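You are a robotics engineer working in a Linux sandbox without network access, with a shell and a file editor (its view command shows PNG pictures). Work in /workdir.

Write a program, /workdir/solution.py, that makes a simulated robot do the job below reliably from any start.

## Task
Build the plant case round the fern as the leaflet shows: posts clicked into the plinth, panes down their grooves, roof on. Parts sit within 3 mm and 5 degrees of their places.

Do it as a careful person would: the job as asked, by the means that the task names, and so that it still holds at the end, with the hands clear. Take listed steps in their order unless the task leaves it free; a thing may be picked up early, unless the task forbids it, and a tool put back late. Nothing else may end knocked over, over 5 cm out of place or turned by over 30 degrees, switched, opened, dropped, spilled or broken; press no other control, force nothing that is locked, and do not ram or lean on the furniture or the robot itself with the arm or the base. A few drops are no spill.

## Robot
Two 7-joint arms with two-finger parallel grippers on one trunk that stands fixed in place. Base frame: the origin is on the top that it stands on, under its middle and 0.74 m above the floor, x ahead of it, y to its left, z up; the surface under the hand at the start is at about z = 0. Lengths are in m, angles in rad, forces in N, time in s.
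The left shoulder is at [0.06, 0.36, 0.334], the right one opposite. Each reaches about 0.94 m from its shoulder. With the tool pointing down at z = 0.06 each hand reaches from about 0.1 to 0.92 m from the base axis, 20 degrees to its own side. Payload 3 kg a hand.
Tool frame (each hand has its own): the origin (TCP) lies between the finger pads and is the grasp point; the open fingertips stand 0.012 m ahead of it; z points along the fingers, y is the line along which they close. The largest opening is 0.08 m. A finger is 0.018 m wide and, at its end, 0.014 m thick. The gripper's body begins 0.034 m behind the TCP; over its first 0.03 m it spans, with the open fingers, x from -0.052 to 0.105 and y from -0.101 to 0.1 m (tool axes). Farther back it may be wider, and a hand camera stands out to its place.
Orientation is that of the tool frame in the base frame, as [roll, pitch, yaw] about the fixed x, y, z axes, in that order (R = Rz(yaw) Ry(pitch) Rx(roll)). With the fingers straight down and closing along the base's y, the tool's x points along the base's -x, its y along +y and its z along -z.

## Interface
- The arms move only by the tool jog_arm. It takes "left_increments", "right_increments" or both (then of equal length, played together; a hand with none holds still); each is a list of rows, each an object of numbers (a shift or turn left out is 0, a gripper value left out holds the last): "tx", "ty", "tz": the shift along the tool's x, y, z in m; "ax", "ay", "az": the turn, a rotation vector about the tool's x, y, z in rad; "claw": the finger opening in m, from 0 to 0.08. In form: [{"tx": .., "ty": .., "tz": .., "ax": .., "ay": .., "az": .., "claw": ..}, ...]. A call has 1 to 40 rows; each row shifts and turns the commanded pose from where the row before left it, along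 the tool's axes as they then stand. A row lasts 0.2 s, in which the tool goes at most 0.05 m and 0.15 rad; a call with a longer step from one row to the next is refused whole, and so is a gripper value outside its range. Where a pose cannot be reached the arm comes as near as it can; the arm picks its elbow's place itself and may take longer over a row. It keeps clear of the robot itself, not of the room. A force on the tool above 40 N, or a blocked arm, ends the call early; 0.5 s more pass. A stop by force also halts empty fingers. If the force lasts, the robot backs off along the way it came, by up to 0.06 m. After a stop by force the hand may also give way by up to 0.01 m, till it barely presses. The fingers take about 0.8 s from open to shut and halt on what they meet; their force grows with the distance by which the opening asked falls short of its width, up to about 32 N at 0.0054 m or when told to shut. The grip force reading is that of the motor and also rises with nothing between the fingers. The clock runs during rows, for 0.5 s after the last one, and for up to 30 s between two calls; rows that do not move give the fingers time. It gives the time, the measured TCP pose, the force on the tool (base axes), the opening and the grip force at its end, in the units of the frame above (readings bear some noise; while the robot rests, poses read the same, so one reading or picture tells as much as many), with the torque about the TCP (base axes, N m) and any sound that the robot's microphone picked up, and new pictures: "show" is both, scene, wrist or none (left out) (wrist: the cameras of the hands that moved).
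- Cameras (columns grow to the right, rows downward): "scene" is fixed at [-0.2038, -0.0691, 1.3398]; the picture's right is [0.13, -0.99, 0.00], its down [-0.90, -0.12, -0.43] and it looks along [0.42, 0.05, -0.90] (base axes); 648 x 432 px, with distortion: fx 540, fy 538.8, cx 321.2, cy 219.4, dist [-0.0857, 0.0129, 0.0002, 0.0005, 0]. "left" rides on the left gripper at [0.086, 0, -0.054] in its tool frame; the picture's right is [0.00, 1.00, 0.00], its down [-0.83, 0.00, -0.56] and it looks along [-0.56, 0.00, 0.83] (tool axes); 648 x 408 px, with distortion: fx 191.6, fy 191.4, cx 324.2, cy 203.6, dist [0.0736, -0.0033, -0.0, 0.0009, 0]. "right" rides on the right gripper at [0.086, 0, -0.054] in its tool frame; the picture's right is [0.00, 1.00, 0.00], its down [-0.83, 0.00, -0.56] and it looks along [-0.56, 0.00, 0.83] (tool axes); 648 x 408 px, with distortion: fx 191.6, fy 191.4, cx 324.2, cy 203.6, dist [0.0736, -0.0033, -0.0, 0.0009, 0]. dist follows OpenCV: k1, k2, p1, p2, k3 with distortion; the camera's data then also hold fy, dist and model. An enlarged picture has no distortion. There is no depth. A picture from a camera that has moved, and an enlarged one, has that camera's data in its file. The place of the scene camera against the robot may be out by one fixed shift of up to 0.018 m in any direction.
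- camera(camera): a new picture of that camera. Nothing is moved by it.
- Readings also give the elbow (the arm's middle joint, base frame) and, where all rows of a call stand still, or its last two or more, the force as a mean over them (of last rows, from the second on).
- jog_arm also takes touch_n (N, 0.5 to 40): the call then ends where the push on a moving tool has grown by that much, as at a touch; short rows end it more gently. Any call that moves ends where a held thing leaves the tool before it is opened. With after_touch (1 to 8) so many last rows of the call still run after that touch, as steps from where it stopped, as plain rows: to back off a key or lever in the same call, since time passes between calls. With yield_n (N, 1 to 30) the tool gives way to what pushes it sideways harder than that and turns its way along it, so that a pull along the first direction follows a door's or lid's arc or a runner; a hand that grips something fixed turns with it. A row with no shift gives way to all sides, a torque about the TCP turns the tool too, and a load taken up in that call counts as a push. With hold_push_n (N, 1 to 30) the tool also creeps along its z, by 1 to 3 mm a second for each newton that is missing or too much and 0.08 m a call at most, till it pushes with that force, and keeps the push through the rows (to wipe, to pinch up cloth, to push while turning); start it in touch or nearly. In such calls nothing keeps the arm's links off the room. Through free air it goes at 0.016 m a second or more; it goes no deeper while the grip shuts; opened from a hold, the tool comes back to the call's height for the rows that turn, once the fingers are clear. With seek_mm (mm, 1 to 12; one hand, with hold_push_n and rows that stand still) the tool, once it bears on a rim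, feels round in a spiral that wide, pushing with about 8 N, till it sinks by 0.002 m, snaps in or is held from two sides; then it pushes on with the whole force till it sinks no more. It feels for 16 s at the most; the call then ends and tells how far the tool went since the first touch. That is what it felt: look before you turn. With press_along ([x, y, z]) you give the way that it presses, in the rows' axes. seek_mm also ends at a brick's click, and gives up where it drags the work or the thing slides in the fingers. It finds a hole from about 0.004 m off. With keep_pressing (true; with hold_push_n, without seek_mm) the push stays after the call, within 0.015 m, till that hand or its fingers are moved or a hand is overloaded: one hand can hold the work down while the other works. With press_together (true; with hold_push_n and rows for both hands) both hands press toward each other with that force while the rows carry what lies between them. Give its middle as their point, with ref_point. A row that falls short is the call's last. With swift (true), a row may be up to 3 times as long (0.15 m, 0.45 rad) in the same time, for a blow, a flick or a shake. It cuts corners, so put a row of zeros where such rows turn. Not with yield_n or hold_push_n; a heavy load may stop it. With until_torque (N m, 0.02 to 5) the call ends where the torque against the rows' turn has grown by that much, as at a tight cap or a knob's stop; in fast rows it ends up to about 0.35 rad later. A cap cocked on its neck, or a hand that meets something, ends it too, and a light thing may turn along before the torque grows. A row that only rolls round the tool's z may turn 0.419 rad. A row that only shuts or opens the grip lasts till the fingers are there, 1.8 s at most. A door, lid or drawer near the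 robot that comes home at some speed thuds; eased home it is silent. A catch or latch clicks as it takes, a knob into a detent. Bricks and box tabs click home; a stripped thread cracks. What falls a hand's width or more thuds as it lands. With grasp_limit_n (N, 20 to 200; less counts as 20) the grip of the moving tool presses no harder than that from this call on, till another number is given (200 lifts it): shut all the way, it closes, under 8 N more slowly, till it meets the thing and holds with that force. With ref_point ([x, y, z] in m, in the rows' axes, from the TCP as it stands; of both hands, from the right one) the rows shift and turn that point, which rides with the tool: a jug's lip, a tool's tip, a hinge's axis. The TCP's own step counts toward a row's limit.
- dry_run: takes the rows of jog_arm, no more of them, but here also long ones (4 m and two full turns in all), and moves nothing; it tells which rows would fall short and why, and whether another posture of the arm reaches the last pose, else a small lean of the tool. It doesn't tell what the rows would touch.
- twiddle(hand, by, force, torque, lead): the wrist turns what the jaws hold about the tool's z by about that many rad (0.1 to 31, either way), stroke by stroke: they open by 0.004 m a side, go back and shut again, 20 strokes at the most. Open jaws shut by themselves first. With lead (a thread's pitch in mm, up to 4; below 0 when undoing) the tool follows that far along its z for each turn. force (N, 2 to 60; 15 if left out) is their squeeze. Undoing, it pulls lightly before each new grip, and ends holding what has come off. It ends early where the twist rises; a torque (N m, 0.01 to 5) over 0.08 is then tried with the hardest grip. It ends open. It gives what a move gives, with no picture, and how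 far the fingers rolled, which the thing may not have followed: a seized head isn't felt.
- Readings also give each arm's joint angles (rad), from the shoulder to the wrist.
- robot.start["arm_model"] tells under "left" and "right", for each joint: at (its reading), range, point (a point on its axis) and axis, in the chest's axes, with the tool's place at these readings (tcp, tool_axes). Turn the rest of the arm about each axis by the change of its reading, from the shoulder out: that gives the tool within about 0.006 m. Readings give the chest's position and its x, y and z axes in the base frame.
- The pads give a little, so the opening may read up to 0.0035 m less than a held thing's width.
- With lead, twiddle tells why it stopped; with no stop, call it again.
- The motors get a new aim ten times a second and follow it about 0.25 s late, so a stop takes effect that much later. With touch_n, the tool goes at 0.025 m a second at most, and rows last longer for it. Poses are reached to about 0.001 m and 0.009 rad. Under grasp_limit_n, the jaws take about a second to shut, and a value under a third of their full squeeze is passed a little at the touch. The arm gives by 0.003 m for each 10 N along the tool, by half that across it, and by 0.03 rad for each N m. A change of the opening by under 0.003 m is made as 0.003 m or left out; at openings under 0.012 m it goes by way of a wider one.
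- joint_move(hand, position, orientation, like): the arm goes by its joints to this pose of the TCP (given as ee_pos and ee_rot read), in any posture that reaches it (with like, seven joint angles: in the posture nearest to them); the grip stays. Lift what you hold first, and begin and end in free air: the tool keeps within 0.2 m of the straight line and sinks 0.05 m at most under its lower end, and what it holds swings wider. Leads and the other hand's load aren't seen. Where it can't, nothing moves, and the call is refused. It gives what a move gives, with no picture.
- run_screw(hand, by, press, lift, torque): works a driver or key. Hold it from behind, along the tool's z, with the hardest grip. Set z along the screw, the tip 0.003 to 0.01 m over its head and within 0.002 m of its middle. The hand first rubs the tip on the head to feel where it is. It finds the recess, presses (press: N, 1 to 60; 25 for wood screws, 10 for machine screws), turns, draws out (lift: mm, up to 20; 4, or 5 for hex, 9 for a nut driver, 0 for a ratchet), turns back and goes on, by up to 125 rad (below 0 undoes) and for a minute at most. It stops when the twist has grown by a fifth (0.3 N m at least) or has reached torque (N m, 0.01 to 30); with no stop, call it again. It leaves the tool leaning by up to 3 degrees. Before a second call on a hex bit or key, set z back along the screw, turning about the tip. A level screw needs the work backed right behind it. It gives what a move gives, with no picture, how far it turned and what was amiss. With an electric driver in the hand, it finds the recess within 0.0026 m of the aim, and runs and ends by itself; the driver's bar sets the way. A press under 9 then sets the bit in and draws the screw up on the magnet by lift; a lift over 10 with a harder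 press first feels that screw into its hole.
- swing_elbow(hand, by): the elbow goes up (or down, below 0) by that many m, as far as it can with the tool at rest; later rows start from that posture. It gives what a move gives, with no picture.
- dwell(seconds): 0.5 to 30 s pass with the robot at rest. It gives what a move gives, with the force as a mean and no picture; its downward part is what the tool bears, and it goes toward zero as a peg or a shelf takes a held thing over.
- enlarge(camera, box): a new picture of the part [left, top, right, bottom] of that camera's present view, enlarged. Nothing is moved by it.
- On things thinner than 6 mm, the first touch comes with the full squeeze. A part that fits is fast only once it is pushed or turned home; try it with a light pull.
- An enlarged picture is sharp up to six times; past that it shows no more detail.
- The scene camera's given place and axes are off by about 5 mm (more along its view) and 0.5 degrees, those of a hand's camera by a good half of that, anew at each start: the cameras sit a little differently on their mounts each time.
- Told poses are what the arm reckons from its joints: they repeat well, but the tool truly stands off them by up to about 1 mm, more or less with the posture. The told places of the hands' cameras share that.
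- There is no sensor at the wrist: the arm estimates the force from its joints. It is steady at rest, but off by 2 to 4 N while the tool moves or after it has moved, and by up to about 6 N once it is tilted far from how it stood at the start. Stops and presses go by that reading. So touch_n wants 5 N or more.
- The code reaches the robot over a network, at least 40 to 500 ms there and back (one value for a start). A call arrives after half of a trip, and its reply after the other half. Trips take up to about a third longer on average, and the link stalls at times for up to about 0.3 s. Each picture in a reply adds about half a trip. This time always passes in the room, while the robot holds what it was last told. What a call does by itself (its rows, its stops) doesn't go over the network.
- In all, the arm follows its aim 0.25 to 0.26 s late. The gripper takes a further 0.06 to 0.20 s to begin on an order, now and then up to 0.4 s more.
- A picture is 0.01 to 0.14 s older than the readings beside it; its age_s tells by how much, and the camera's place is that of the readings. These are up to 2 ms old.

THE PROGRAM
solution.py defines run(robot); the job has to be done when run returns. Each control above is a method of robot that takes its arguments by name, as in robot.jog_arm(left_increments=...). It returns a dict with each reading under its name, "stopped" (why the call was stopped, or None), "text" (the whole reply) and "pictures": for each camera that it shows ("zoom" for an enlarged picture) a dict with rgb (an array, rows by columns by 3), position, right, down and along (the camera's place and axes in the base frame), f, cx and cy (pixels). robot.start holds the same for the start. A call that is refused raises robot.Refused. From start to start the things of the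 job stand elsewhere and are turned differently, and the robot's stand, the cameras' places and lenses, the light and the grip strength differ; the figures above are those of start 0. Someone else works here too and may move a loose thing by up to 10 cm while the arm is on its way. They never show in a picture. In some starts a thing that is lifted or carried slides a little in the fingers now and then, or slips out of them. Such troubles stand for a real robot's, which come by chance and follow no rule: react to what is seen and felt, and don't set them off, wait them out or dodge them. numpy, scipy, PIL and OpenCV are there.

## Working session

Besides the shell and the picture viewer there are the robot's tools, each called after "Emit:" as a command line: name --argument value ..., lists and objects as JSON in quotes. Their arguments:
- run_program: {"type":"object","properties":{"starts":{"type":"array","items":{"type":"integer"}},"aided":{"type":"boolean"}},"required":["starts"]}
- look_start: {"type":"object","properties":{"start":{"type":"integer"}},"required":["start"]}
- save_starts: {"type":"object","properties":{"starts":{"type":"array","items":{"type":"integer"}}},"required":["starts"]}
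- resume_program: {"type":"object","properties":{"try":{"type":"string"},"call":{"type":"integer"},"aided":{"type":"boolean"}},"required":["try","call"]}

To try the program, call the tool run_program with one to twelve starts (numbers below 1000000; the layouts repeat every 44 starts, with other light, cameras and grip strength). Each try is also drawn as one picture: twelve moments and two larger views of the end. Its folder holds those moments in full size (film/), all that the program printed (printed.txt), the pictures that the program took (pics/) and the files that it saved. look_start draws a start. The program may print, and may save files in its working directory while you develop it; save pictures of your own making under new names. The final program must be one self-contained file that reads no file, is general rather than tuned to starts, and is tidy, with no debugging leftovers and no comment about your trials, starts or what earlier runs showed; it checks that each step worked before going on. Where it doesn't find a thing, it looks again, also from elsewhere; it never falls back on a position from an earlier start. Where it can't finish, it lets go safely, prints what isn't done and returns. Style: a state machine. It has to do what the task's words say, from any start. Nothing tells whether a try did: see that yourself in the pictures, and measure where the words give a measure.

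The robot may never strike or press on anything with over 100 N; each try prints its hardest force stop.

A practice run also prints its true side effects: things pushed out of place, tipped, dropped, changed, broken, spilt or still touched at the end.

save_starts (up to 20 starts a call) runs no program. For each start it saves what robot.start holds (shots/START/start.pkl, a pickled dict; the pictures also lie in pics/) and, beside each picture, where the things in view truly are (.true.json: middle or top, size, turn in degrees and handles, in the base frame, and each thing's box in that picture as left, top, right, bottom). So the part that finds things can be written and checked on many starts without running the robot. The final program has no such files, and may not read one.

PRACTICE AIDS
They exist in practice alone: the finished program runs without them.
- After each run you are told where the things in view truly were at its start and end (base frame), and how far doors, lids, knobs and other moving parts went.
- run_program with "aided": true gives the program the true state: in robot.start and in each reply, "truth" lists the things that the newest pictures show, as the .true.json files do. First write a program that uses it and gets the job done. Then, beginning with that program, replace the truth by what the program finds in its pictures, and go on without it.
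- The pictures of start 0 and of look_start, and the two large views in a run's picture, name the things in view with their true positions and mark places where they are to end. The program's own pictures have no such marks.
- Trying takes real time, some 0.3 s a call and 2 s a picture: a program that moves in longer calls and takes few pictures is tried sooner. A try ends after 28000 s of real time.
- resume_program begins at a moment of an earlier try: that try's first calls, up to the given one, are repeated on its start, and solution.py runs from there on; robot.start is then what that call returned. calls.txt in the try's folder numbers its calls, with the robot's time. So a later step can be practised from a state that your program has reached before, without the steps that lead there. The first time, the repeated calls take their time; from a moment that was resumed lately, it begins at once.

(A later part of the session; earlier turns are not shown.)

```bash
cd /workdir && cat dev/m0_head.py dev/m1_motion.py
```

```text
"""Builds the plant case round the fern: fern, four posts, long panes, short panes, roof."""
from collections import Counter
from contextlib import suppress
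from dataclasses import dataclass
from functools import lru_cache
from itertools import islice, product

import cv2
import numpy as np
from scipy.sparse.csgraph import dijkstra
from scipy.spatial.transform import Rotation

UP = np.array([0.0, 0.0, 1.0])
EX, EY, EZ = np.eye(3)
DEG = np.pi / 180


class Trouble(Exception):
    """A step did not work; the state machine looks again and tries anew."""


class NoWay(Trouble):
    """An arm has no free way to a posture; it has touched nothing."""


# ---------------------------------------------------------------- frames

def turn(vector):
    return Rotation.from_rotvec(vector).as_matrix()


def turn_of(matrix):
    return Rotation.from_matrix(matrix).as_rotvec()


def frame(position=(0, 0, 0), rotation=np.eye(3)):
    out = np.eye(4)
    out[:3, :3], out[:3, 3] = rotation, position
    return out


def upright(position, yaw=0.0):
    return frame(position, turn(UP * yaw))


def shifted(pose, by):
    return frame(pose[:3, 3] + by, pose[:3, :3])


def carry(pose, points):
    return np.asarray(points) @ pose[:3, :3].T + pose[:3, 3]


def inverse(pose):
    return frame(-pose[:3, :3].T @ pose[:3, 3], pose[:3, :3].T)


def between(a, b, share):
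    spin = turn_of(b[:3, :3] @ a[:3, :3].T)
    return frame(a[:3, 3] + share * (b[:3, 3] - a[:3, 3]), turn(spin * share) @ a[:3, :3])


def gap(a, b):
    """Distance and angle between two poses."""
    return np.linalg.norm(a[:3, 3] - b[:3, 3]), np.linalg.norm(turn_of(a[:3, :3] @ b[:3, :3].T))


def yaw_of(pose):
    return np.arctan2(pose[1, 0], pose[0, 0])


def lean_of(pose):
    return np.arccos(np.clip(pose[2, 2], -1, 1))


def unit(vector):
    return vector / np.linalg.norm(vector, axis=-1, keepdims=True)


def wrap(angle, period=2 * np.pi):
    return (angle + period / 2) % period - period / 2


def hand_down(position, yaw=0.0, tilt=0.0):
    """Fingers down, closing along y turned by yaw; a tilt lifts the camera's side."""
    return frame(position, turn(UP * yaw) @ np.diag([-1.0, 1.0, -1.0]) @ turn(EY * tilt))


# ---------------------------------------------------------------- kinematics and planning

SIDE_LIMIT = 0.62       # the arms keep within this of the middle, on either side
FRONT_LIMIT = 0.68
JOINT_MARGIN = np.array([0.06, 0.06, 0.06, 0.03, 0.06, 0.06, 0.06])
HOME = np.array([0.0, -0.5, 0.0, 2.3, 0.0, 1.3, 0.0])
PARKED = np.array([0.0, -0.7, 0.0, 1.7, 0.0, 1.5, 0.0])
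NO_LOAD = np.zeros((0, 4))
BOARD = 0.009
MOST_SLIDE = 0.028      # a held part may hang lower than it was taken by this much


def block(pose, half, top, bottom=0.0, radius=0.0):
    """An upright obstacle: a rectangle, rounded by a radius, between two heights."""
    return [pose[0, 3], pose[1, 3], yaw_of(pose), half[0], half[1], radius, bottom, top]


CAMERA_MAST = [block(frame(), (0.09, 0.035), 0.13, radius=0.02),
               block(frame([-0.06, 0, 0]), (0.04, 0.015), 0.4, radius=0.02),
               block(frame([-0.13, 0, 0]), (0.06, 0.015), 1.0, radius=0.02),
               block(frame(), (0.2, 0.15), 1.4, 1.0)]
ROUND_MAST = block(frame(), (0.09, 0.035), 0.3, radius=0.08)       # the robot may refuse to go so near
BEHIND = block(frame([-0.45, 0, 0]), (0.3, 1.0), 0.36)      # no camera sees there, so no hand goes there


def block_distance(points, blocks):
    """Distance of points (..., 3) from the nearest of the blocks."""
    x, y, yaw, half_x, half_y, radius, bottom, top = np.array(blocks).T
    dx, dy, z = points[..., :1] - x, points[..., 1:2] - y, points[..., 2:]
    along = np.abs(dx * np.cos(yaw) + dy * np.sin(yaw)) - half_x
    across = np.abs(dy * np.cos(yaw) - dx * np.sin(yaw)) - half_y
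    side = np.hypot(np.maximum(along, 0), np.maximum(across, 0)) - radius
    height = np.maximum(z - top, bottom - z)
    inside = np.minimum(np.maximum(side + np.minimum(np.maximum(along, across), 0), height), 0)
    return (np.hypot(np.maximum(side, 0), np.maximum(height, 0)) + inside).min(-1)


def hand_balls(opening):
    """Balls (x, y, z, radius) in the tool frame that cover the gripper; the first four are the fingers."""
    balls = [(0, side * (opening / 2 + out), z, radius) for out, z, radius in ((0.006, 0.003, 0.01), (0.015, -0.02, 0.014))
             for side in (-1, 1)]
    balls += [(0, y, z, 0.025) for y in np.linspace(-0.08, 0.08, 7) for z in (-0.056, -0.09, -0.125)]
    balls += [(x, y, -0.042, 0.009) for x in (-0.012, 0.012) for y in np.linspace(-0.094, 0.094, 11)]
    balls += [(0.086, 0, -0.06, 0.022), (0.05, 0, -0.08, 0.014), (-0.037, 0, -0.072, 0.025), (0, 0, -0.145, 0.048)]
    return np.array(balls)


HAND_OUTLINE = np.array([(0, -0.08, -0.09, 0.065), (0, 0, -0.09, 0.065), (0, 0.08, -0.09, 0.065), (0.086, 0, -0.06, 0.062)])


class Chain:
    """Kinematics of one arm, for many postures at once."""

    def __init__(self, start, hand):
        model = start["arm_model"][hand]
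        chest = frame(start["chest position"], np.array(start["chest axes"]).T)
        self.zero = np.array(model["at"])
        self.low, self.high = np.array(model["range"]).T + [JOINT_MARGIN, -JOINT_MARGIN]
        self.points = carry(chest, model["point"])
        self.axes = unit(np.array(model["axis"]) @ chest[:3, :3].T)
        self.tool = frame(carry(chest, model["tcp"]), turn(turn_of(chest[:3, :3] @ np.array(model["tool_axes"]).T)))
        self.skew = np.array([np.cross(np.eye(3), axis) for axis in self.axes])
        shoulder, _, upper, elbow, wrist, _, flange = self.points
        forearm = self.axes[4] * np.sign(self.axes[4] @ (wrist - elbow))
        balls = [(2, shoulder + share * (upper - shoulder), 0.065) for share in (0.55, 0.8)]
        balls += [(2, elbow + side * 0.05 * self.axes[3], 0.07) for side in (-1, 1)]
        balls += [(4, wrist - back * forearm, 0.065) for back in (0.36, 0.28, 0.2)]
        balls += [(4, wrist - back * forearm + side * 0.06 * self.axes[5], 0.055)
                  for back in (0.12, 0.0) for side in (-1, 1)]
        balls += [(5, wrist, 0.06), (5, flange, 0.06), (5, flange - 0.035 * self.tool[:3, 2], 0.05)]
        self.ball_link, self.ball_at, self.ball_radius = (np.array(column) for column in zip(*balls))
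        self.column = block(frame(shoulder), (0, 0), shoulder[2] + 0.07, radius=0.101)

    def links(self, q):
        """How each link is turned and shifted against the model's own posture."""
        rot, shift = np.eye(3)[None], np.zeros((1, 3))
        rots, shifts = [], []
        for k, skew in enumerate(self.skew):
            angle = (q[:, k] - self.zero[k])[:, None, None]
            joint = np.eye(3) + np.sin(angle) * skew + (1 - np.cos(angle)) * (skew @ skew)
            shift = shift + (rot @ (self.points[k] - joint @ self.points[k])[..., None])[..., 0]
            rot = rot @ joint
            rots.append(rot)
            shifts.append(shift)
        return np.stack(rots, 1), np.stack(shifts, 1)

    def forward(self, q):
        """Tool poses and Jacobians."""
        rots, shifts = self.links(q)
        poses = np.tile(np.eye(4), (len(q), 1, 1))
        poses[:, :3, :3] = rots[:, 6] @ self.tool[:3, :3]
        poses[:, :3, 3] = rots[:, 6] @ self.tool[:3, 3] + shifts[:, 6]
        axes = (rots @ self.axes[..., None])[..., 0]
        levers = poses[:, None, :3, 3] - (rots @ self.points[..., None])[..., 0] - shifts
        return poses, np.concatenate([np.cross(axes, levers), axes], 2).transpose(0, 2, 1)

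    def pose(self, q):
        return self.forward(q[None])[0][0]

    def solve(self, q, goals, rounds, bounded=True):
        """Least joint motion from q to the goals: the postures, and which of them got there."""
        q = q.copy()
        for _ in range(rounds + 1):
            poses, jacobian = self.forward(q)
            error = np.hstack([goals[..., :3, 3] - poses[:, :3, 3],
                               turn_of(goals[..., :3, :3] @ poses[:, :3, :3].transpose(0, 2, 1))])
            step = self.least_step(jacobian, error)
            if bounded:
                free = ~(((q <= self.low) & (step < 0)) | ((q >= self.high) & (step > 0)))
                step = self.least_step(jacobian * free[:, None], error)
            q += step / np.maximum(1, np.abs(step).max(1, keepdims=True) / 0.5)
            if bounded:
                q = np.clip(q, self.low, self.high)
        return q, np.linalg.norm(error, axis=1) < 1e-3

    @staticmethod
    def least_step(jacobian, error):
        transposed = jacobian.transpose(0, 2, 1)
        return (transposed @ np.linalg.solve(jacobian @ transposed + 1e-4 * np.eye(6), error[..., None]))[..., 0]

    def balls(self, q, on_tool):
        """Middles (postures, balls, 3) and radii of the arm's balls, then of those on the tool."""
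        link = np.r_[self.ball_link, np.full(len(on_tool), 6)]
        at = np.vstack([self.ball_at, carry(self.tool, on_tool[:, :3])])
        rots, shifts = self.links(q)
        return (rots[:, link] @ at[..., None])[..., 0] + shifts[:, link], np.r_[self.ball_radius, on_tool[:, 3]]

    def untwisted(self, q):
        """The shoulder holds the upper arm in the same place in two ways: takes the one that is twisted less."""
        mirrored = q * [1, -1, 1, 1, 1, 1, 1]
        mirrored[:, [0, 2]] = wrap(q[:, [0, 2]] + np.pi)
        return np.where(np.abs(q[:, [0, 2]]).sum(1, keepdims=True) > np.pi, np.clip(mirrored, self.low, self.high), q)

    def slack(self, q):
        return np.minimum(q - self.low, self.high - q)


class Arm:
    """One arm: its readings, its planned ways through the room, and its grip."""

    def __init__(self, job, hand):
        self.job, self.hand = job, hand
        self.chain = Chain(job.reply, hand)
        self.aim = self.pose            # the commanded pose
        self.mount = np.eye(4)          # how the camera truly sits, against its told place
        self.load = NO_LOAD
        self.random = np.random.default_rng(0)

    @property
    def pose(self):
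        reply = self.job.reply
        return frame(reply[self.hand + "_ee_pos"], Rotation.from_euler("xyz", reply[self.hand + "_ee_rot"]).as_matrix())

    @property
    def ahead(self):
        """The level direction toward the hand's camera."""
        return unit(self.pose[:3, 0] * [1, 1, 0])

    @property
    def posture(self):
        return np.array(self.job.reply[self.hand + "_joint angles"])

    @property
    def opening(self):
        return self.job.reply[self.hand + "_opening"]

    def clearance(self, q, blocks, opening=None, load=None, their_posture=None):
        """For each posture, the least free space round the arm, the hand and what it holds."""
        other, links = self.job.other(self), len(self.chain.ball_link)
        tool = np.vstack([hand_balls(self.opening if opening is None else opening), self.load if load is None else load])
        at, radius = self.chain.balls(q, tool)
        floor = np.full(len(radius), BOARD)
        floor[links:links + 4] = -0.003
        free = np.minimum(block_distance(at, blocks + CAMERA_MAST + [BEHIND, other.chain.column]), at[..., 2] - floor)
        free = np.minimum(free, np.minimum(SIDE_LIMIT + self.outward(at[..., 1]), FRONT_LIMIT - at[..., 0]))
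        free[:, 7:] = np.minimum(free[:, 7:], block_distance(at[:, 7:], [self.chain.column]))
        free -= radius
        free[:, :links] -= 0.01
        their_posture = other.posture if their_posture is None else their_posture
        their_at, their_radius = other.chain.balls(their_posture[None], np.vstack([HAND_OUTLINE, other.load[::7]]))
        coarse = np.r_[np.arange(links), links + np.array([0, 5, 14, 23, 47]), len(radius) - 1]
        apart = np.linalg.norm(at[:, coarse, None] - their_at, axis=-1) - radius[coarse, None] - their_radius
        folded = np.linalg.norm(at[:, coarse[11:], None] - at[:, None, :2], axis=-1) - radius[coarse[11:], None] - radius[:2]
        return np.minimum(free.min(1), np.minimum(apart.min((1, 2)) - 0.03, folded.min((1, 2))))

    def room_along(self, poses, blocks, load=None):
        """The least free space round the arm while the tool moves straight through these poses."""
        postures = [self.posture]
        for a, b in zip([self.pose] + poses, poses):
            for share in (0.25, 0.5, 0.75, 1.0):
                q, good = self.chain.solve(postures[-1][None], between(a, b, share)[None], 5, bounded=False)
                if not good[0] or self.chain.slack(q).min() < -0.025:
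                    return -1.0
                postures.append(q[0])
        return self.clearance(np.array(postures[1:]), blocks, load=load).min()

    @staticmethod
    def outward(y):
        """The wall stands on the right; the left has a little more room."""
        return np.minimum(y, 0.1 - y)

    def postures(self, ways, blocks, opening=None, load=None, near=None, tries=24, room=0.002):
        """For each way (tool poses joined by straight moves): the cost and the best posture at its last pose."""
        count = len(ways)
        seeds = HOME + self.random.normal(size=(count, tries, 7)) * [0.6, 0.4, 0.8, 0.3, 1.0, 0.4, 1.5]
        near = self.posture if near is None else near
        seeds[:, 0] = near
        owner = np.repeat(np.arange(count), tries)
        starts = np.array([way[0] for way in ways])[owner]
        q = self.chain.solve(np.clip(seeds.reshape(-1, 7), self.chain.low, self.chain.high), starts, 26)[0]
        q, good = self.chain.solve(self.chain.untwisted(q), starts, 3)
        q, owner = q[good], owner[good]
        strain, free = np.zeros(len(q)), np.ones(len(q))
        stages = [(0, 0.0)] + [(leg, share) for leg in range(1, len(ways[0])) for share in (0.25, 0.5, 0.75, 1.0)]
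        for leg, share in stages:
            if not len(q):
                break
            if leg:
                goals = np.array([between(way[leg - 1], way[leg], share) for way in ways])
                q, good = self.chain.solve(q, goals[owner], 3, bounded=False)
                free[~good] = -1
            slack = self.chain.slack(q)
            strain = np.maximum(strain, (np.maximum(0, 1 - slack / [0.4, 0.3, 0.4, 0.15, 0.4, 0.3, 0.4]) ** 2).sum(1))
            free = np.minimum(free, self.clearance(q, blocks, opening, load, PARKED))
            keep = (free > room) & (slack.min(1) > -0.005)
            q, owner, strain, free = q[keep], owner[keep], strain[keep], free[keep]
        cost = (1.5 * strain + 3 * np.maximum(0, 1 - free / 0.025) ** 2 + 0.15 * np.linalg.norm(q - near, axis=1)
                + 0.3 * np.linalg.norm((q - HOME)[:, [0, 2, 4]], axis=1))
        costs, best = np.full(count, np.inf), np.zeros((count, 7))
        for k in np.argsort(-cost):
            costs[owner[k]], best[owner[k]] = cost[k], q[k]
        return costs, best

    def choose(self, ways, blocks, extra=0.0, **how):
        """The cheapest of the ways: its index and the posture at its last pose."""
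        for tries in (24, 96):
            costs, best = self.postures(ways, blocks, tries=tries, **how)
            k = int(np.argmin(costs + extra))
            if np.isfinite(costs[k]):
                return k, best[k]
        raise Trouble("the %s arm has no free posture for this" % self.hand)

    def vias(self, ends, count, blocks, room):
        """Free postures to go by: some above either end, the others round the line between them."""
        near = np.repeat(ends, count // 4, 0)
        raised = self.chain.forward(near)[0]
        rise = self.random.uniform(0.02, 0.25, (len(near), 1))
        raised[:, :3, 3] += rise * (UP + self.random.normal(size=(len(near), 3)) * [0.35, 0.35, 0])
        spread = self.random.uniform(0.1, 0.7, (count, 1))
        vias = ends[0] + self.random.uniform(0.1, 0.9, (count, 1)) * (ends[1] - ends[0])
        vias += (self.random.normal(size=vias.shape) + [0, -0.7, 0, -0.7, 0, 0.3, 0]) * spread
        vias = np.clip(np.vstack([self.chain.solve(near, raised, 8)[0], vias]), self.chain.low, self.chain.high)
        return vias[self.clearance(vias, blocks) > 0.75 * room]

    def route(self, goal, blocks):
        """Postures to go through, straight in the joints, that keep the arm and its load clear."""
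        nodes = np.array([self.posture, goal])
        for count, room in ((0, 0.02), (90, 0.02), (240, 0.02), (240, 0.01)):
            nodes = np.vstack([nodes, self.vias(nodes[:2], count, blocks, room)]) if count else nodes
            needs = np.minimum(self.clearance(nodes, blocks) - 0.003, room)

            @lru_cache(None)
            def free(a, b):
                share = np.linspace(0, 1, int(np.abs(nodes[b] - nodes[a]).max() / 0.04) + 6)
                need = np.minimum(room, np.minimum(needs[a] + 5 * room * share, needs[b] + 5 * room * (1 - share)))
                return all((self.clearance(nodes[a] + share[some, None] * (nodes[b] - nodes[a]), blocks) > need[some]).all()
                           for some in (slice(2, None, 5), slice(None)))

            lengths = np.linalg.norm(nodes[:, None] - nodes, axis=2) + 0.3
            for _ in range(1 + 3 * count):
                onward, path = dijkstra(lengths, indices=1, return_predecessors=True)[1], [0]
                while path[-1] != 1:
                    path.append(onward[path[-1]])
                blocked = [leg for leg in zip(path, path[1:]) if not free(*leg)]
                if not blocked:
                    return nodes[path[1:]]
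                for a, b in blocked:
                    lengths[a, b] = lengths[b, a] = 1e3
        raise NoWay("the %s arm has no free way" % self.hand)

    def travel(self, goal, blocks):
        """Goes to a posture along a checked route, in pieces in which the tool keeps near a straight line."""
        for end in self.route(goal, blocks):
            start = self.posture
            pieces = 1
            while not self.nearly_straight(start, end, pieces):
                pieces += 1
            for k in range(1, pieces + 1):
                self.swing(start + (end - start) * k / pieces)

    def swing(self, q):
        """One joint move. A refused one is made in halves, and a short one in rows."""
        start, pose = self.posture, self.chain.pose(q)
        try:
            stopped = self.job.call("joint_move", hand=self.hand, position=pose[:3, 3].tolist(), like=q.tolist(),
                                    orientation=Rotation.from_matrix(pose[:3, :3]).as_euler("xyz").tolist())["stopped"]
            self.aim = pose
        except self.job.robot.Refused:
            if np.abs(q - start).max() < 0.35:
                stopped = not self.move(pose)
            else:
                self.swing((start + q) / 2)
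                if np.abs(q - self.posture).max() < 0.9 * np.abs(q - start).max():
                    return self.swing(q)
                stopped = True
        if stopped or gap(self.pose, pose)[0] > 0.01:
            self.aim = self.pose
            raise (Trouble if self.job.reply["stopped"] else NoWay)("the %s arm was stopped on its way" % self.hand)

    def nearly_straight(self, start, end, pieces):
        share = np.linspace(0, 1, 2 * pieces + 1)[:, None]
        path = self.chain.forward(start + share * (end - start))[0][:, :3, 3]
        bulge = path[1::2] - (path[:-1:2] + path[2::2]) / 2
        return np.linalg.norm(bulge, axis=1).max() < 0.12 and bulge[:, 2].min() > -0.03

    def jog(self, rows, **how):
        return self.job.call("jog_arm", **{self.hand + "_increments": rows}, **how)

    def move(self, goal, step=0.03, **how):
        """Moves the tool straight to a pose; tells whether it got there."""
        start = self.aim
        distance, angle = gap(start, goal)
        count = int(min(40, max(1, np.ceil(distance / step), np.ceil(angle / 0.12))))
        rows = []
        for k in range(count):
            change = inverse(between(start, goal, k / count)) @ between(start, goal, (k + 1) / count)
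            values = np.r_[change[:3, 3], turn_of(change[:3, :3])].round(6)
            rows.append(dict(zip(("tx", "ty", "tz", "ax", "ay", "az"), values.tolist())))
        self.aim = goal
        stopped = self.jog(rows, **how)["stopped"]
        if stopped:
            line = goal[:3, 3] - start[:3, 3]
            self.aim = between(start, goal, (self.pose - start)[:3, 3] @ line / max(line @ line, 1e-8))
        distance, angle = gap(self.pose, self.aim)
        if distance > 0.006 or angle > 0.05:
            self.aim = self.pose
            return False
        return not stopped

    def lift(self, height, step=0.02, **how):
        return self.move(shifted(self.aim, UP * height), step, **how)

    def steer(self, held, target):
        """Brings a pose that rides with the tool to above a target, and slowly down; tells whether it met nothing."""
        above = target[:3, 3] + UP * np.clip((self.pose @ held - target)[2, 3], 0, MOST_SLIDE)
        spin = target[:3, :3] @ (self.pose @ held)[:3, :3].T
        if np.linalg.norm(turn_of(spin)) < 0.007:       # the joints stick, so tiny turns are left out
            spin = np.eye(3)
        return (self.move(frame(above, spin @ (self.aim @ held)[:3, :3]) @ inverse(held), 0.02, touch_n=12)
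                and self.move(frame(target[:3, 3] - self.pose[:3, :3] @ held[:3, 3], self.aim[:3, :3]), 0.003, touch_n=10))

    def settle(self, held, target):
        """The arm stands a little off its aim: shifts the aim till the readings show the pose over the target."""
        for _ in range(3):
            miss = (target - self.pose @ held)[:3, 3] * [1, 1, 0]
            if np.linalg.norm(miss) > 0.0003:
                self.move(shifted(self.aim, np.clip(miss, -0.002, 0.002)))

    def grip(self, opening, squeeze=200):
        self.jog([{"claw": float(opening)}], grasp_limit_n=squeeze)
        return self.opening
```

```bash
cd /workdir && cat dev/m3_parts.py dev/rec.py
```

```text
# ---------------------------------------------------------------- the parts

@dataclass(eq=False)
class Grip:
    pose: np.ndarray    # of the tool, in the part's frame
    width: float        # of what the fingers hold
    cost: float = 0.0
    squeeze: float = 200
    skew: float = 0.0   # the hand comes turned by this much, and the closing fingers turn the part
    play: tuple = None  # if it is not the usual one for the part

    @property
    def open_pose(self):
        return self.pose @ upright((0, 0, 0), self.skew * DEG)


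@dataclass(eq=False)
class Kind:
    """A kind of part. Its frame has the origin under its middle and z along its height."""
    name: str
    shape: Shape
    tiers: list         # boxes that cover it, the widest first: half length, half width, height
    period: int         # degrees about z after which it is the same again
    marks: np.ndarray
    rests: list         # the ways in which it may stand
    least_merit: float  # of its colours' score times its edges' support, seen from afar
    grips: list
    opening: float      # of the fingers round it
    seats: list         # in the plinth's frame
    depth: float        # how far it sinks into a seat
    rise: float         # how far over a seat it is brought at first
    vantage: tuple = (0.0, 0.006)       # how far back from a seat's mouth, and how far over it, both are seen well
    play: tuple = (2, 0.4, 2, 0.7, 3, 0.7)      # doubt of how it sits in the fingers: mm and degrees, in the tool's axes
    slips: list = ()            # the swings (degrees) and slides between the pads that the hand's camera can tell apart
    falls: list = ()            # the ways in which it may lie after a fall
    spare_grips: list = ()      # grips with which it can only be laid aside

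    @property
    def size(self):
        return np.max(self.tiers, 0)

    @property
    def corners(self):
        x, y, z = self.size
        return np.array(list(product((-x, x), (-y, y), (0, z))))

    @property
    def balls(self):
        """Middles of balls of BALL radius that fill it."""
        halves = np.maximum(self.size * [1, 1, 0.5] - 0.01, 0)
        spans = [np.linspace(-half, half, 1 + int(np.ceil(half / 0.014))) for half in halves]
        return np.array(list(product(*spans))) + UP * self.size[2] / 2


BALL = 0.016
LYING = turn(EY * 90 * DEG)
FERN = Kind(
    "fern", fern_shape(), [(0.0275, 0.0275, 0.051), (0.0245, 0.0245, 0.101)], 15, FERN_MARKS,
    rests=[frame(UP * 0.004), frame(UP * PLINTH_TOP)] + turned(frame(UP * 0.028, LYING), 360, 15), least_merit=0.09,
    grips=[Grip(hand_down(UP * 0.042, 0, tilt * DEG), 0.0542, cost, 20) for tilt, cost in ((65, 0.0), (61, 1.5), (72, 2.0))]
    + [Grip(hand_down(UP * height, 0, tilt * DEG), 0.049, 12, 20)
       for height, tilt in ((0.076, 0), (0.081, 22), (0.083, 42))],
    opening=0.074, seats=[frame(UP * PLINTH_TOP)], depth=0.0076, rise=0.05, play=(0.03, 0.01, 0.03, 0.01, 0.05, 0.01),
    spare_grips=[Grip(hand_down(UP * height, 0, tilt * DEG) @ upright((0, 0, 0), roll), width, cost)
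                 for height, tilt, width, cost in ((0.042, 100, 0.0542, 0), (0.02, 100, 0.0495, 1), (0.02, 128, 0.0495, 1))
                 for roll in (0, np.pi)])


def lying_grip(height, tilt, cost, skew=0.0, spare=0.002):
    """A grip on a lying post that keeps the fingertips off the bench."""
    back = 0.012 * abs(np.sin(tilt * DEG)) + 0.009 * abs(np.cos(tilt * DEG)) - 0.009 + spare
    pose = hand_down([np.sign(tilt) * back, 0, height], 0, tilt * DEG)
    return Grip(pose, 0.018, cost, skew=skew, play=(0.25, 0.6, 0.25, 0.8, 0.1, 0.8))


FLAT_GRIP = lying_grip(0.126, -45, 8)
POST = Kind(
    "post", post_shape(), [(0.009, 0.009, POST_HEIGHT)], 90, POST_MARKS, rests=[frame(UP * 0.01)], least_merit=0.2,
    grips=[Grip(hand_down(UP * height, 0, tilt * DEG), 0.018, cost) for height, tilt, cost in (
        (0.122, 0, 0.5), (0.122, 20, 0), (0.124, 40, 0.5), (0.135, 25, 3), (0.135, 45, 3.5))]
    + [FLAT_GRIP, lying_grip(0.11, -52, 9)],
    opening=0.04, seats=[frame([*SOCKET * corner, PLINTH_TOP - PEG_HEIGHT]) for corner in CORNERS], depth=PEG_HEIGHT, rise=0.17,
    play=(0.25, 0.6, 0.25, 0.8, 1.3, 0.8),
    falls=[rest for height in (0.012, 0.025) for rest in turned(frame([-0.08, 0, height], LYING), 180, 4)],
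    spare_grips=[lying_grip(height, tilt, 30 * abs(height - 0.08) + abs(skew) / 8 + 300 * spare, skew, spare)
                 for spare, skew, height, tilt in product((0.002, 0.008), (0, -28, 28), (0.08, 0.125, 0.028), (-90, 90))])
LONG_PANE, SHORT_PANE = (Kind(
    name, pane_shape(half), [(half, 0.004, PANE_HEIGHT)], 180, pane_marks(half),
    rests=turned(frame(UP * BOARD), 180, 5), least_merit=0.15,
    grips=[Grip(hand_down([0.0545 - half, 0, 0.107]), 0.004)],      # under the rail, where the camera sees the pane's end
    opening=0.024, seats=[upright((side * x, side * y, PLINTH_TOP), yaw) for side in (1, -1)],
    depth=POST_HEIGHT - PEG_HEIGHT, rise=0.18, vantage=(0.009, 0.015), slips=[(swing, 0) for swing in range(-32, 33, 8)])
    for name, half, x, y, yaw in (("long pane", 0.0745, 0, SOCKET[1], 0), ("short pane", 0.0545, SOCKET[0], 0, 90 * DEG)))
ROOF = Kind(
    "roof", roof_shape(), [(0.094 - 0.0125 * k, 0.074 - 0.014 * k, 0.018 + 0.008 * k) for k in range(5)] + [(0.012, 0.012, 0.076)],
    180, ROOF_MARKS,
    rests=turned(frame(UP * BOARD), 180, 4), least_merit=0.15,
    grips=[Grip(hand_down(UP * 0.065, 90 * DEG), 0.022)],       # the camera then sees past its long side
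    opening=0.05, seats=[frame(UP * POST_HEIGHT)], depth=0.007, rise=0.052, vantage=(0.035, 0.015),
    slips=[(0, 0), (-7, 0), (7, 0), (0, 0.006), (0, 0.012)], falls=turned(frame(UP * 0.154), 180, 4))
PANES = (LONG_PANE, SHORT_PANE)
RACKS = {POST: ((0.03, 0.03), 0.027), **dict.fromkeys(PANES, ((0.042, 0.015), 0.037))}      # half sizes, height
BOARD_HALF = (0.16, 0.15)
BOARD_BEYOND = {(POST,): 0.105, PANES: -0.0365}     # how far a board's middle lies beyond the middle of the row on it
KINDS = [FERN, POST, LONG_PANE, SHORT_PANE, ROOF]       # in the leaflet's order


def room_taken(kind, pose, margin=0.0):
    """Upright blocks that cover a part."""
    level = upright(pose[:3, 3] * [1, 1, 0], np.arctan2(*pose[1::-1, np.argmin(np.abs(pose[2, ::2])) * 2]))
    blocks = []
    for x, y, z in kind.tiers:
        corners = carry(inverse(level) @ pose, list(product((-x, x), (-y, y), (0, z))))
        low, high = corners.min(0), corners.max(0)
        blocks.append(block(level @ frame((low + high) / 2), (high - low)[:2] / 2, high[2], radius=margin))
    return blocks


def board_under(row, beyond):
    """The board that carries a row of parts, as a block without top or bottom."""
    middles = np.array([part.middle for part in row])
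    along = np.linalg.svd(middles - middles.mean(0))[2][0]
    yaw = wrap(np.arctan2(along[1], along[0]), 90 * DEG)
    return block(upright(middles.mean(0), yaw) @ frame(EX * beyond), BOARD_HALF, 1, -1)


def doubt(across, up, lean, spin):
    return np.array([across, across, up, lean * DEG, lean * DEG, spin * DEG])


def nearest_turn(kind, pose, like):
    """Of the poses in which the part looks as it does at this one, the one that is nearest to another."""
    twist = yaw_of(inverse(pose) @ like)
    return pose @ upright((0, 0, 0), twist if kind is FERN else twist - wrap(twist, kind.period * DEG))


def standoff(tool):
    """From where the hand comes to a grip, and where it goes from it: from the side if it lies that flat."""
    return tool @ frame(-EZ * 0.06) if lean_of(tool) < 125 * DEG else shifted(tool, UP * 0.07)


@dataclass
class Way:
    """How the hand gets to a part at a pose, and away with it; or back the other way."""
    cost: float
    index: int = 0              # which of the poses it serves
    pose: np.ndarray = None     # of the part, turned as the grip needs it
    posture: np.ndarray = None  # where the way begins


LIFT = 0.05     # a part is drawn up this far from where it was taken


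def hand_fits(tool, opening, blocks):
    """Whether the hand has room at a pose, with its fingers closing about level and not pointing up."""
    balls = hand_balls(opening)
    free = block_distance(carry(tool, balls[:, :3]), blocks) - balls[:, 3]
    return tool[2, 2] < 0.1 and abs(tool[2, 1]) < 0.55 and free.min() > -0.002


def best_way(arm, kind, grip, poses, blocks, rise=None, extra=None, **how):
    """The cheapest way for an arm to take a part from one of the poses or, from a rise above it, to put it there."""
    options = [(k, pose @ upright((0, 0, 0), yaw * DEG)) for k, pose in enumerate(poses) for yaw in range(0, 360, kind.period)]
    options = [(k, pose) for k, pose in options if hand_fits(pose @ grip, kind.opening, blocks)]
    if not options:
        return Way(np.inf)
    ways = [[shifted(pose @ grip, UP * (rise or LIFT)), pose @ grip, standoff(pose @ grip)] for _, pose in options]
    costs, postures = arm.postures([way[::-1] for way in ways] if rise else ways, blocks, kind.opening, NO_LOAD, **how)
    costs += [10 * abs(way[1][2, 1]) + (extra[k] if extra else 0) for way, (k, _) in zip(ways, options)]
    best = np.argmin(costs)
    return Way(costs[best], *options[best], postures[best])


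class Part(Body):
    def __init__(self, kind, pose):
        super().__init__(kind.shape, pose)
        self.kind, self.seat, self.origin = kind, None, pose
        self.flat = False       # it lies with its whole length on a level surface
        self.taken = None       # its pose in the hand, by the grip and by what was felt since
        self.play = None        # the doubt of that

    @property
    def middle(self):
        return carry(self.pose, UP * self.kind.size[2] / 2)

    @property
    def lies(self):
        return lean_of(self.pose) > 30 * DEG

    @property
    def surroundings(self):
        return carry(self.pose, self.kind.corners * [1.2, 1.2, 1 + 0.3 * self.lies] - UP * 0.015 * self.lies)

    def has_room_for(self, grip, blocks):
        return any(hand_fits(self.pose @ upright((0, 0, 0), yaw * DEG) @ grip.open_pose, self.kind.opening, blocks)
                   for yaw in range(0, 360, self.kind.period))

    def square_up(self):
        """A lying post has two faces upright, and one that lies flat is level."""
        axis = unit(self.pose[:3, 2] * [1, 1, not self.flat])
        side = unit(np.cross(UP, axis))
        pose = frame(self.middle - axis * POST_HEIGHT / 2, np.c_[np.cross(side, axis), side, axis])
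        self.pose = nearest_turn(POST, pose, self.pose)

    def guesses(self):
        """The poses in which it would look much the same from afar."""
        if self.kind is not POST or self.lies:
            return [self.pose]
        return [self.pose @ upright((0, 0, 0), twist * DEG) for twist in (0, -30, 30)]

    def locate(self, views, guesses, others=(), scales=(1, 0.4)):
        """Fits the loose part to the views, from the best of the guesses."""
        kind = self.kind
        if self.lies:
            spread = doubt(0.004, 0.002, 0.3, 5) if self.flat else doubt(0.004, 0.004, 6, 5)
        elif kind in (FERN, ROOF):
            spread = doubt(0.004, 0.004, 1.5, 0 if kind is FERN else 5)
        else:
            spread = doubt(0.004, 0.0015, 0.7, 10 if kind is POST else 5)
        bodies = [Body(kind.shape, guess) for guess in guesses]
        for body, scale in product(bodies, scales):
            body.doubt = scale * spread
            FIT(Fit(views, [body], others).run())
        best = max(bodies, key=lambda body: body.support)
        self.pose, self.support = nearest_turn(kind, best.pose, self.pose), best.support
        if kind is POST and self.lies:
            ends = [self.pose, self.pose @ frame(UP * (POST_HEIGHT + PEG_HEIGHT), turn(EY * np.pi))]
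            self.pose = max(ends, key=lambda pose: self.peg_evidence(views, pose))

    def peg_evidence(self, views, pose):
        """Only its peg tells one end of a post from the other."""
        peg = Body(peg_shape(), pose, doubt(0.0003, 0.0003, 0.3, 0.3))
        peg.shape.edges = peg.shape.edges[peg.shape.edges[..., 2].min(1) < 0.001]
        Fit(views, [peg], [Body(self.shape, pose)]).run()
        return peg.seen * (peg.support - 0.2)

    def locate_in_hand(self, view):
        """Fits the held part to a view. Between the pads it may have slid down or swung, but no more than that."""
        if not self.kind.slips:
            self.pose = self.taken
            return
        change = self.pose @ inverse(self.taken)
        guesses = [frame(change[:3, 3] * [1, 0, 1], turn(EY * turn_of(change[:3, :3])[1])) @ self.taken]
        guesses += [frame(rotation=turn(EY * swing * DEG)) @ self.taken @ frame(-UP * slide) for swing, slide in self.kind.slips]
        bodies = [Body(self.shape, guess, self.play, held=True) for guess in guesses]
        for body in bodies:
            Fit([view], [body]).run()
        bodies[0].support += 0.02
        self.pose = max(bodies, key=lambda body: body.support).pose

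# ---- development only: records pictures and calls
import pickle, time, sys, warnings; warnings.simplefilter('ignore')
np.set_printoptions(precision=4,suppress=True,linewidth=200)
LOG=open('log.txt','w'); REC=[None]
def _pp(p): return '%s rot %s'%(np.round(p[:3,3]*1000,1),np.round(Rotation.from_matrix(p[:3,:3]).as_euler('xyz',degrees=True),2))
def _s(x):
    if isinstance(x,Body): return '<%s %s%s sup %.2f/%.0f>'%(x.kind.name if hasattr(x,'kind') else 'case','held ' if x.held else '',_pp(x.pose),x.support,x.seen)
    if isinstance(x,np.ndarray) and x.shape==(4,4): return _pp(x)
    if isinstance(x,(float,np.floating)): return '%.4f'%x
    return str(x)
NAMES={'fern':'potted button fern','post':'corner post','roof':'hipped roof','long pane':'long pane','short pane':'short pane','case':'slate plinth'}
def TRACE(*a):
    print('  #',*[_s(x) for x in a],file=LOG,flush=True)
    r=REC[0]
    for x in a:
        if isinstance(x,Body) and r.last.get('truth'):
            k=getattr(x,'kind',None); P=r.job.arm.pose@x.pose if x.held else x.pose; c=carry(P,[0,0,k.size[2]/2 if k else .015])
            T=[t for t in r.last['truth'] if t['name']==NAMES[k.name if k else 'case']]
            if T:
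                t=min(T,key=lambda t:np.linalg.norm(t['centre']-c))
                print('    truth',t['name'],t['centre'],'yaw',t['yaw'],'tilt',t['tilt'],'mine-true',np.round((c-t['centre'])*1000,1),'yaw %.1f tilt %.1f'%(yaw_of(P)/DEG,lean_of(P)/DEG),file=LOG,flush=True)
def FIT(f):
    r=REC[0]
    pickle.dump([(t.view.n,t.pixels,(lambda w,s:s*np.exp(-(w/t.sigma)**2/4))(*t.match(np.zeros(len(f.state)),3))) for t in f.last],open('f%03d.pkl'%r.n,'wb'))
    return f
_vi=View.__init__
def _vi2(s,*a): _vi(s,*a); s.n=REC[0].n
View.__init__=_vi2
class Recorder:
    def __init__(s,robot):
        s.robot=robot; s.start=robot.start; s.Refused=robot.Refused; s.last=dict(robot.start); s.n=0; s.job=None; REC[0]=s; s.seen={}
    def __getattr__(s,name):
        def call(**kw):
            f=sys._getframe(1); names=[]
            while f: names.append(f.f_code.co_name); f=f.f_back
            label=names[names.index('run')-1]
            s.n+=1
            try: r=getattr(s.robot,name)(**kw)
            except s.Refused as e: print(s.n,label,name,'REFUSED',e,{k:np.round(v,2) for k,v in kw.items() if k in('position','like')},'from',np.round(s.last[kw['hand']+'_joint angles'],2) if 'hand' in kw else '',file=LOG,flush=True); s.n-=1; raise
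            s.last={**s.last,**r}
            for cam,pic in (r.get('pictures') or {}).items():
                p=dict(pic); p['rgb']=cv2.imencode('.png',pic['rgb'][:,:,::-1])[1]; hand=kw.get('camera',cam); j=s.job
                state=dict(plinth=j.plinth and j.plinth.pose,part=j.part and (j.part.kind.name,j.part.pose,j.part.held),built=[(b.kind.name,b.seat) for b in j.built],loose=[(b.kind.name,b.pose) for b in j.loose])
                pickle.dump(dict(pic=p,hand=hand,label=label,state=state,mount=next((a.mount for a in j.arms if a.hand==hand),np.eye(4)),rep={k:v for k,v in s.last.items() if k not in('pictures','arm_model','text')}),open('v%03d.pkl'%s.n,'wb'))
            h=kw.get('hand') or ('left' if 'left_increments' in kw else 'right' if 'right_increments' in kw else None)
            how={k:v for k,v in kw.items() if k in('touch_n','box','camera')}
            if h:
                A=[a for a in s.job.arms if a.hand==h][0]; E=(np.array(r[h+'_ee_pos'])-(kw['position'] if 'position' in kw else A.aim[:3,3]))*1000
                how['e']=' '.join('%.1f'%e for e in E)
            if h: print(s.n,label,name[:3],h,'t',r['t'],r[h+'_ee_pos'],r[h+'_ee_rot'],'F',r[h+'_contact_force'],'o',r[h+'_opening'],how or '',(r['stopped'] or '').split(';')[0][:130],'HEARD '+r['heard'] if r.get('heard') else '',file=LOG,flush=True)
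            else: print(s.n,label,name,how,'HEARD '+r['heard'] if r.get('heard') else '',file=LOG,flush=True)
            return r
        return call
_print=print
def print(*a,**k):
    _print(*a,**k)
    if 'file' not in k: _print('!!',*a,file=LOG,flush=True)
RESUME=None; FIRST='approach'; DROP=None; UNTIL=None
_sw=Arm.swing
def swing(a,q):
    j=a.job; D=j.__dict__.get('drop')
    if D and j.holds() and j.part.kind.name==D['kind'] and sum(b.kind is j.part.kind for b in j.built)==D['nth'] and not D.get('done'):
        D['done']=True
        p0=a.pose; _sw(a,a.posture+(q-a.posture)*D['frac']); v=a.pose[:3,:3].T@unit(a.pose[:3,3]-p0[:3,3])*0.012
        c=min(.08,j.grip.width+.016); a.jog([dict(tx=v[0],ty=v[1],tz=v[2],claw=c) for c in (c,c,c,c)]); a.aim=a.pose; a.grip(0.0)
        raise Trouble('dropped by the test')
    _sw(a,q)
Arm.swing=swing
def snapshot(j):
    ix=lambda L,x:[k for k,y in enumerate(L) if y is x][0]
    pickle.dump(dict(start=j.robot.start,plinth=j.plinth.pose,room=j.room,racks=j.racks,boards=j.boards,loose=[(ix(KINDS,p.kind),p.pose) for p in j.loose],built=[(ix(KINDS,p.kind),ix(p.kind.seats,p.seat),p.pose) for p in j.built],
        arms=[(a.mount,a.aim) for a in j.arms],n=j.robot.n,arm=j.arm and ix(j.arms,j.arm),last={k:v for k,v in j.robot.last.items() if k!='pictures'}) | dict(start=None),open('s%03d.pkl'%j.robot.n,'wb'))
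_ap=Job.approach
def approach(j):
    snapshot(j)
    if UNTIL and len(j.built)>=(UNTIL if UNTIL>0 else j.until) and not any(p.lies for p in j.loose) and not any(map(j.missing,KINDS)): print('enough'); return None
    return _ap(j)
Job.approach=approach
def run(robot):
    r=Recorder(robot)
    if RESUME:
        S=pickle.load(open('/workdir/runs/%s/s%03d.pkl'%RESUME,'rb')); r.start=pickle.load(open('/workdir/runs/%s/start.pkl'%RESUME[0],'rb')); r.last={**S['last'],**r.last}; r.n=S['n']
    pickle.dump(r.start,open('start.pkl','wb'))
    j=Job(r); r.job=j
    if DROP:
        g=np.random.default_rng(int(abs(sum(r.start['left_ee_pos']))*1e4)+int(r.start['pictures']['scene']['rgb'].sum())%1000); K=[k for k in KINDS if k.name==DROP][0]
        j.drop=dict(kind=DROP,nth=int(g.integers(min(2,len(K.seats)))),frac=g.uniform(.2,.7)); j.until=sum(len(k.seats) for k in KINDS[:KINDS.index(K)])+j.drop['nth']+1; print(j.drop)
    if RESUME:
        j.reply={**j.reply,**r.last}; j.plinth=Body(plinth_shape(),S['plinth']); j.room=S['room']; j.racks=S.get('racks') or [block(p,*RACKS[KINDS[k]]) for k,p in pickle.load(open('/workdir/runs/%s/s031.pkl'%RESUME[0],'rb'))['loose'] if KINDS[k] in RACKS]; j.loose=[Part(KINDS[k],p) for k,p in S['loose']]; j.calibrated=list(j.arms)
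        j.boards=S.get('boards') or [board_under([Part(KINDS[k],p) for k,p in pickle.load(open('/workdir/runs/%s/s031.pkl'%RESUME[0],'rb'))['loose'] if KINDS[k] in kinds],beyond) for kinds,beyond in BOARD_BEYOND.items()]
        for k,s,p in S['built']: b=Part(KINDS[k],p); b.seat=KINDS[k].seats[s]; j.built.append(b)
        for a,(m,aim) in zip(j.arms,S['arms']): a.mount,a.aim=m,aim
        j.arm=None if S['arm'] is None else j.arms[S['arm']]; j.begin=getattr(j,FIRST)
    j.run(); import resource; print('t',r.last['t'],'calls',r.n,'cpu %.0f'%time.process_time(),'MB',resource.getrusage(0).ru_maxrss//1024)
```

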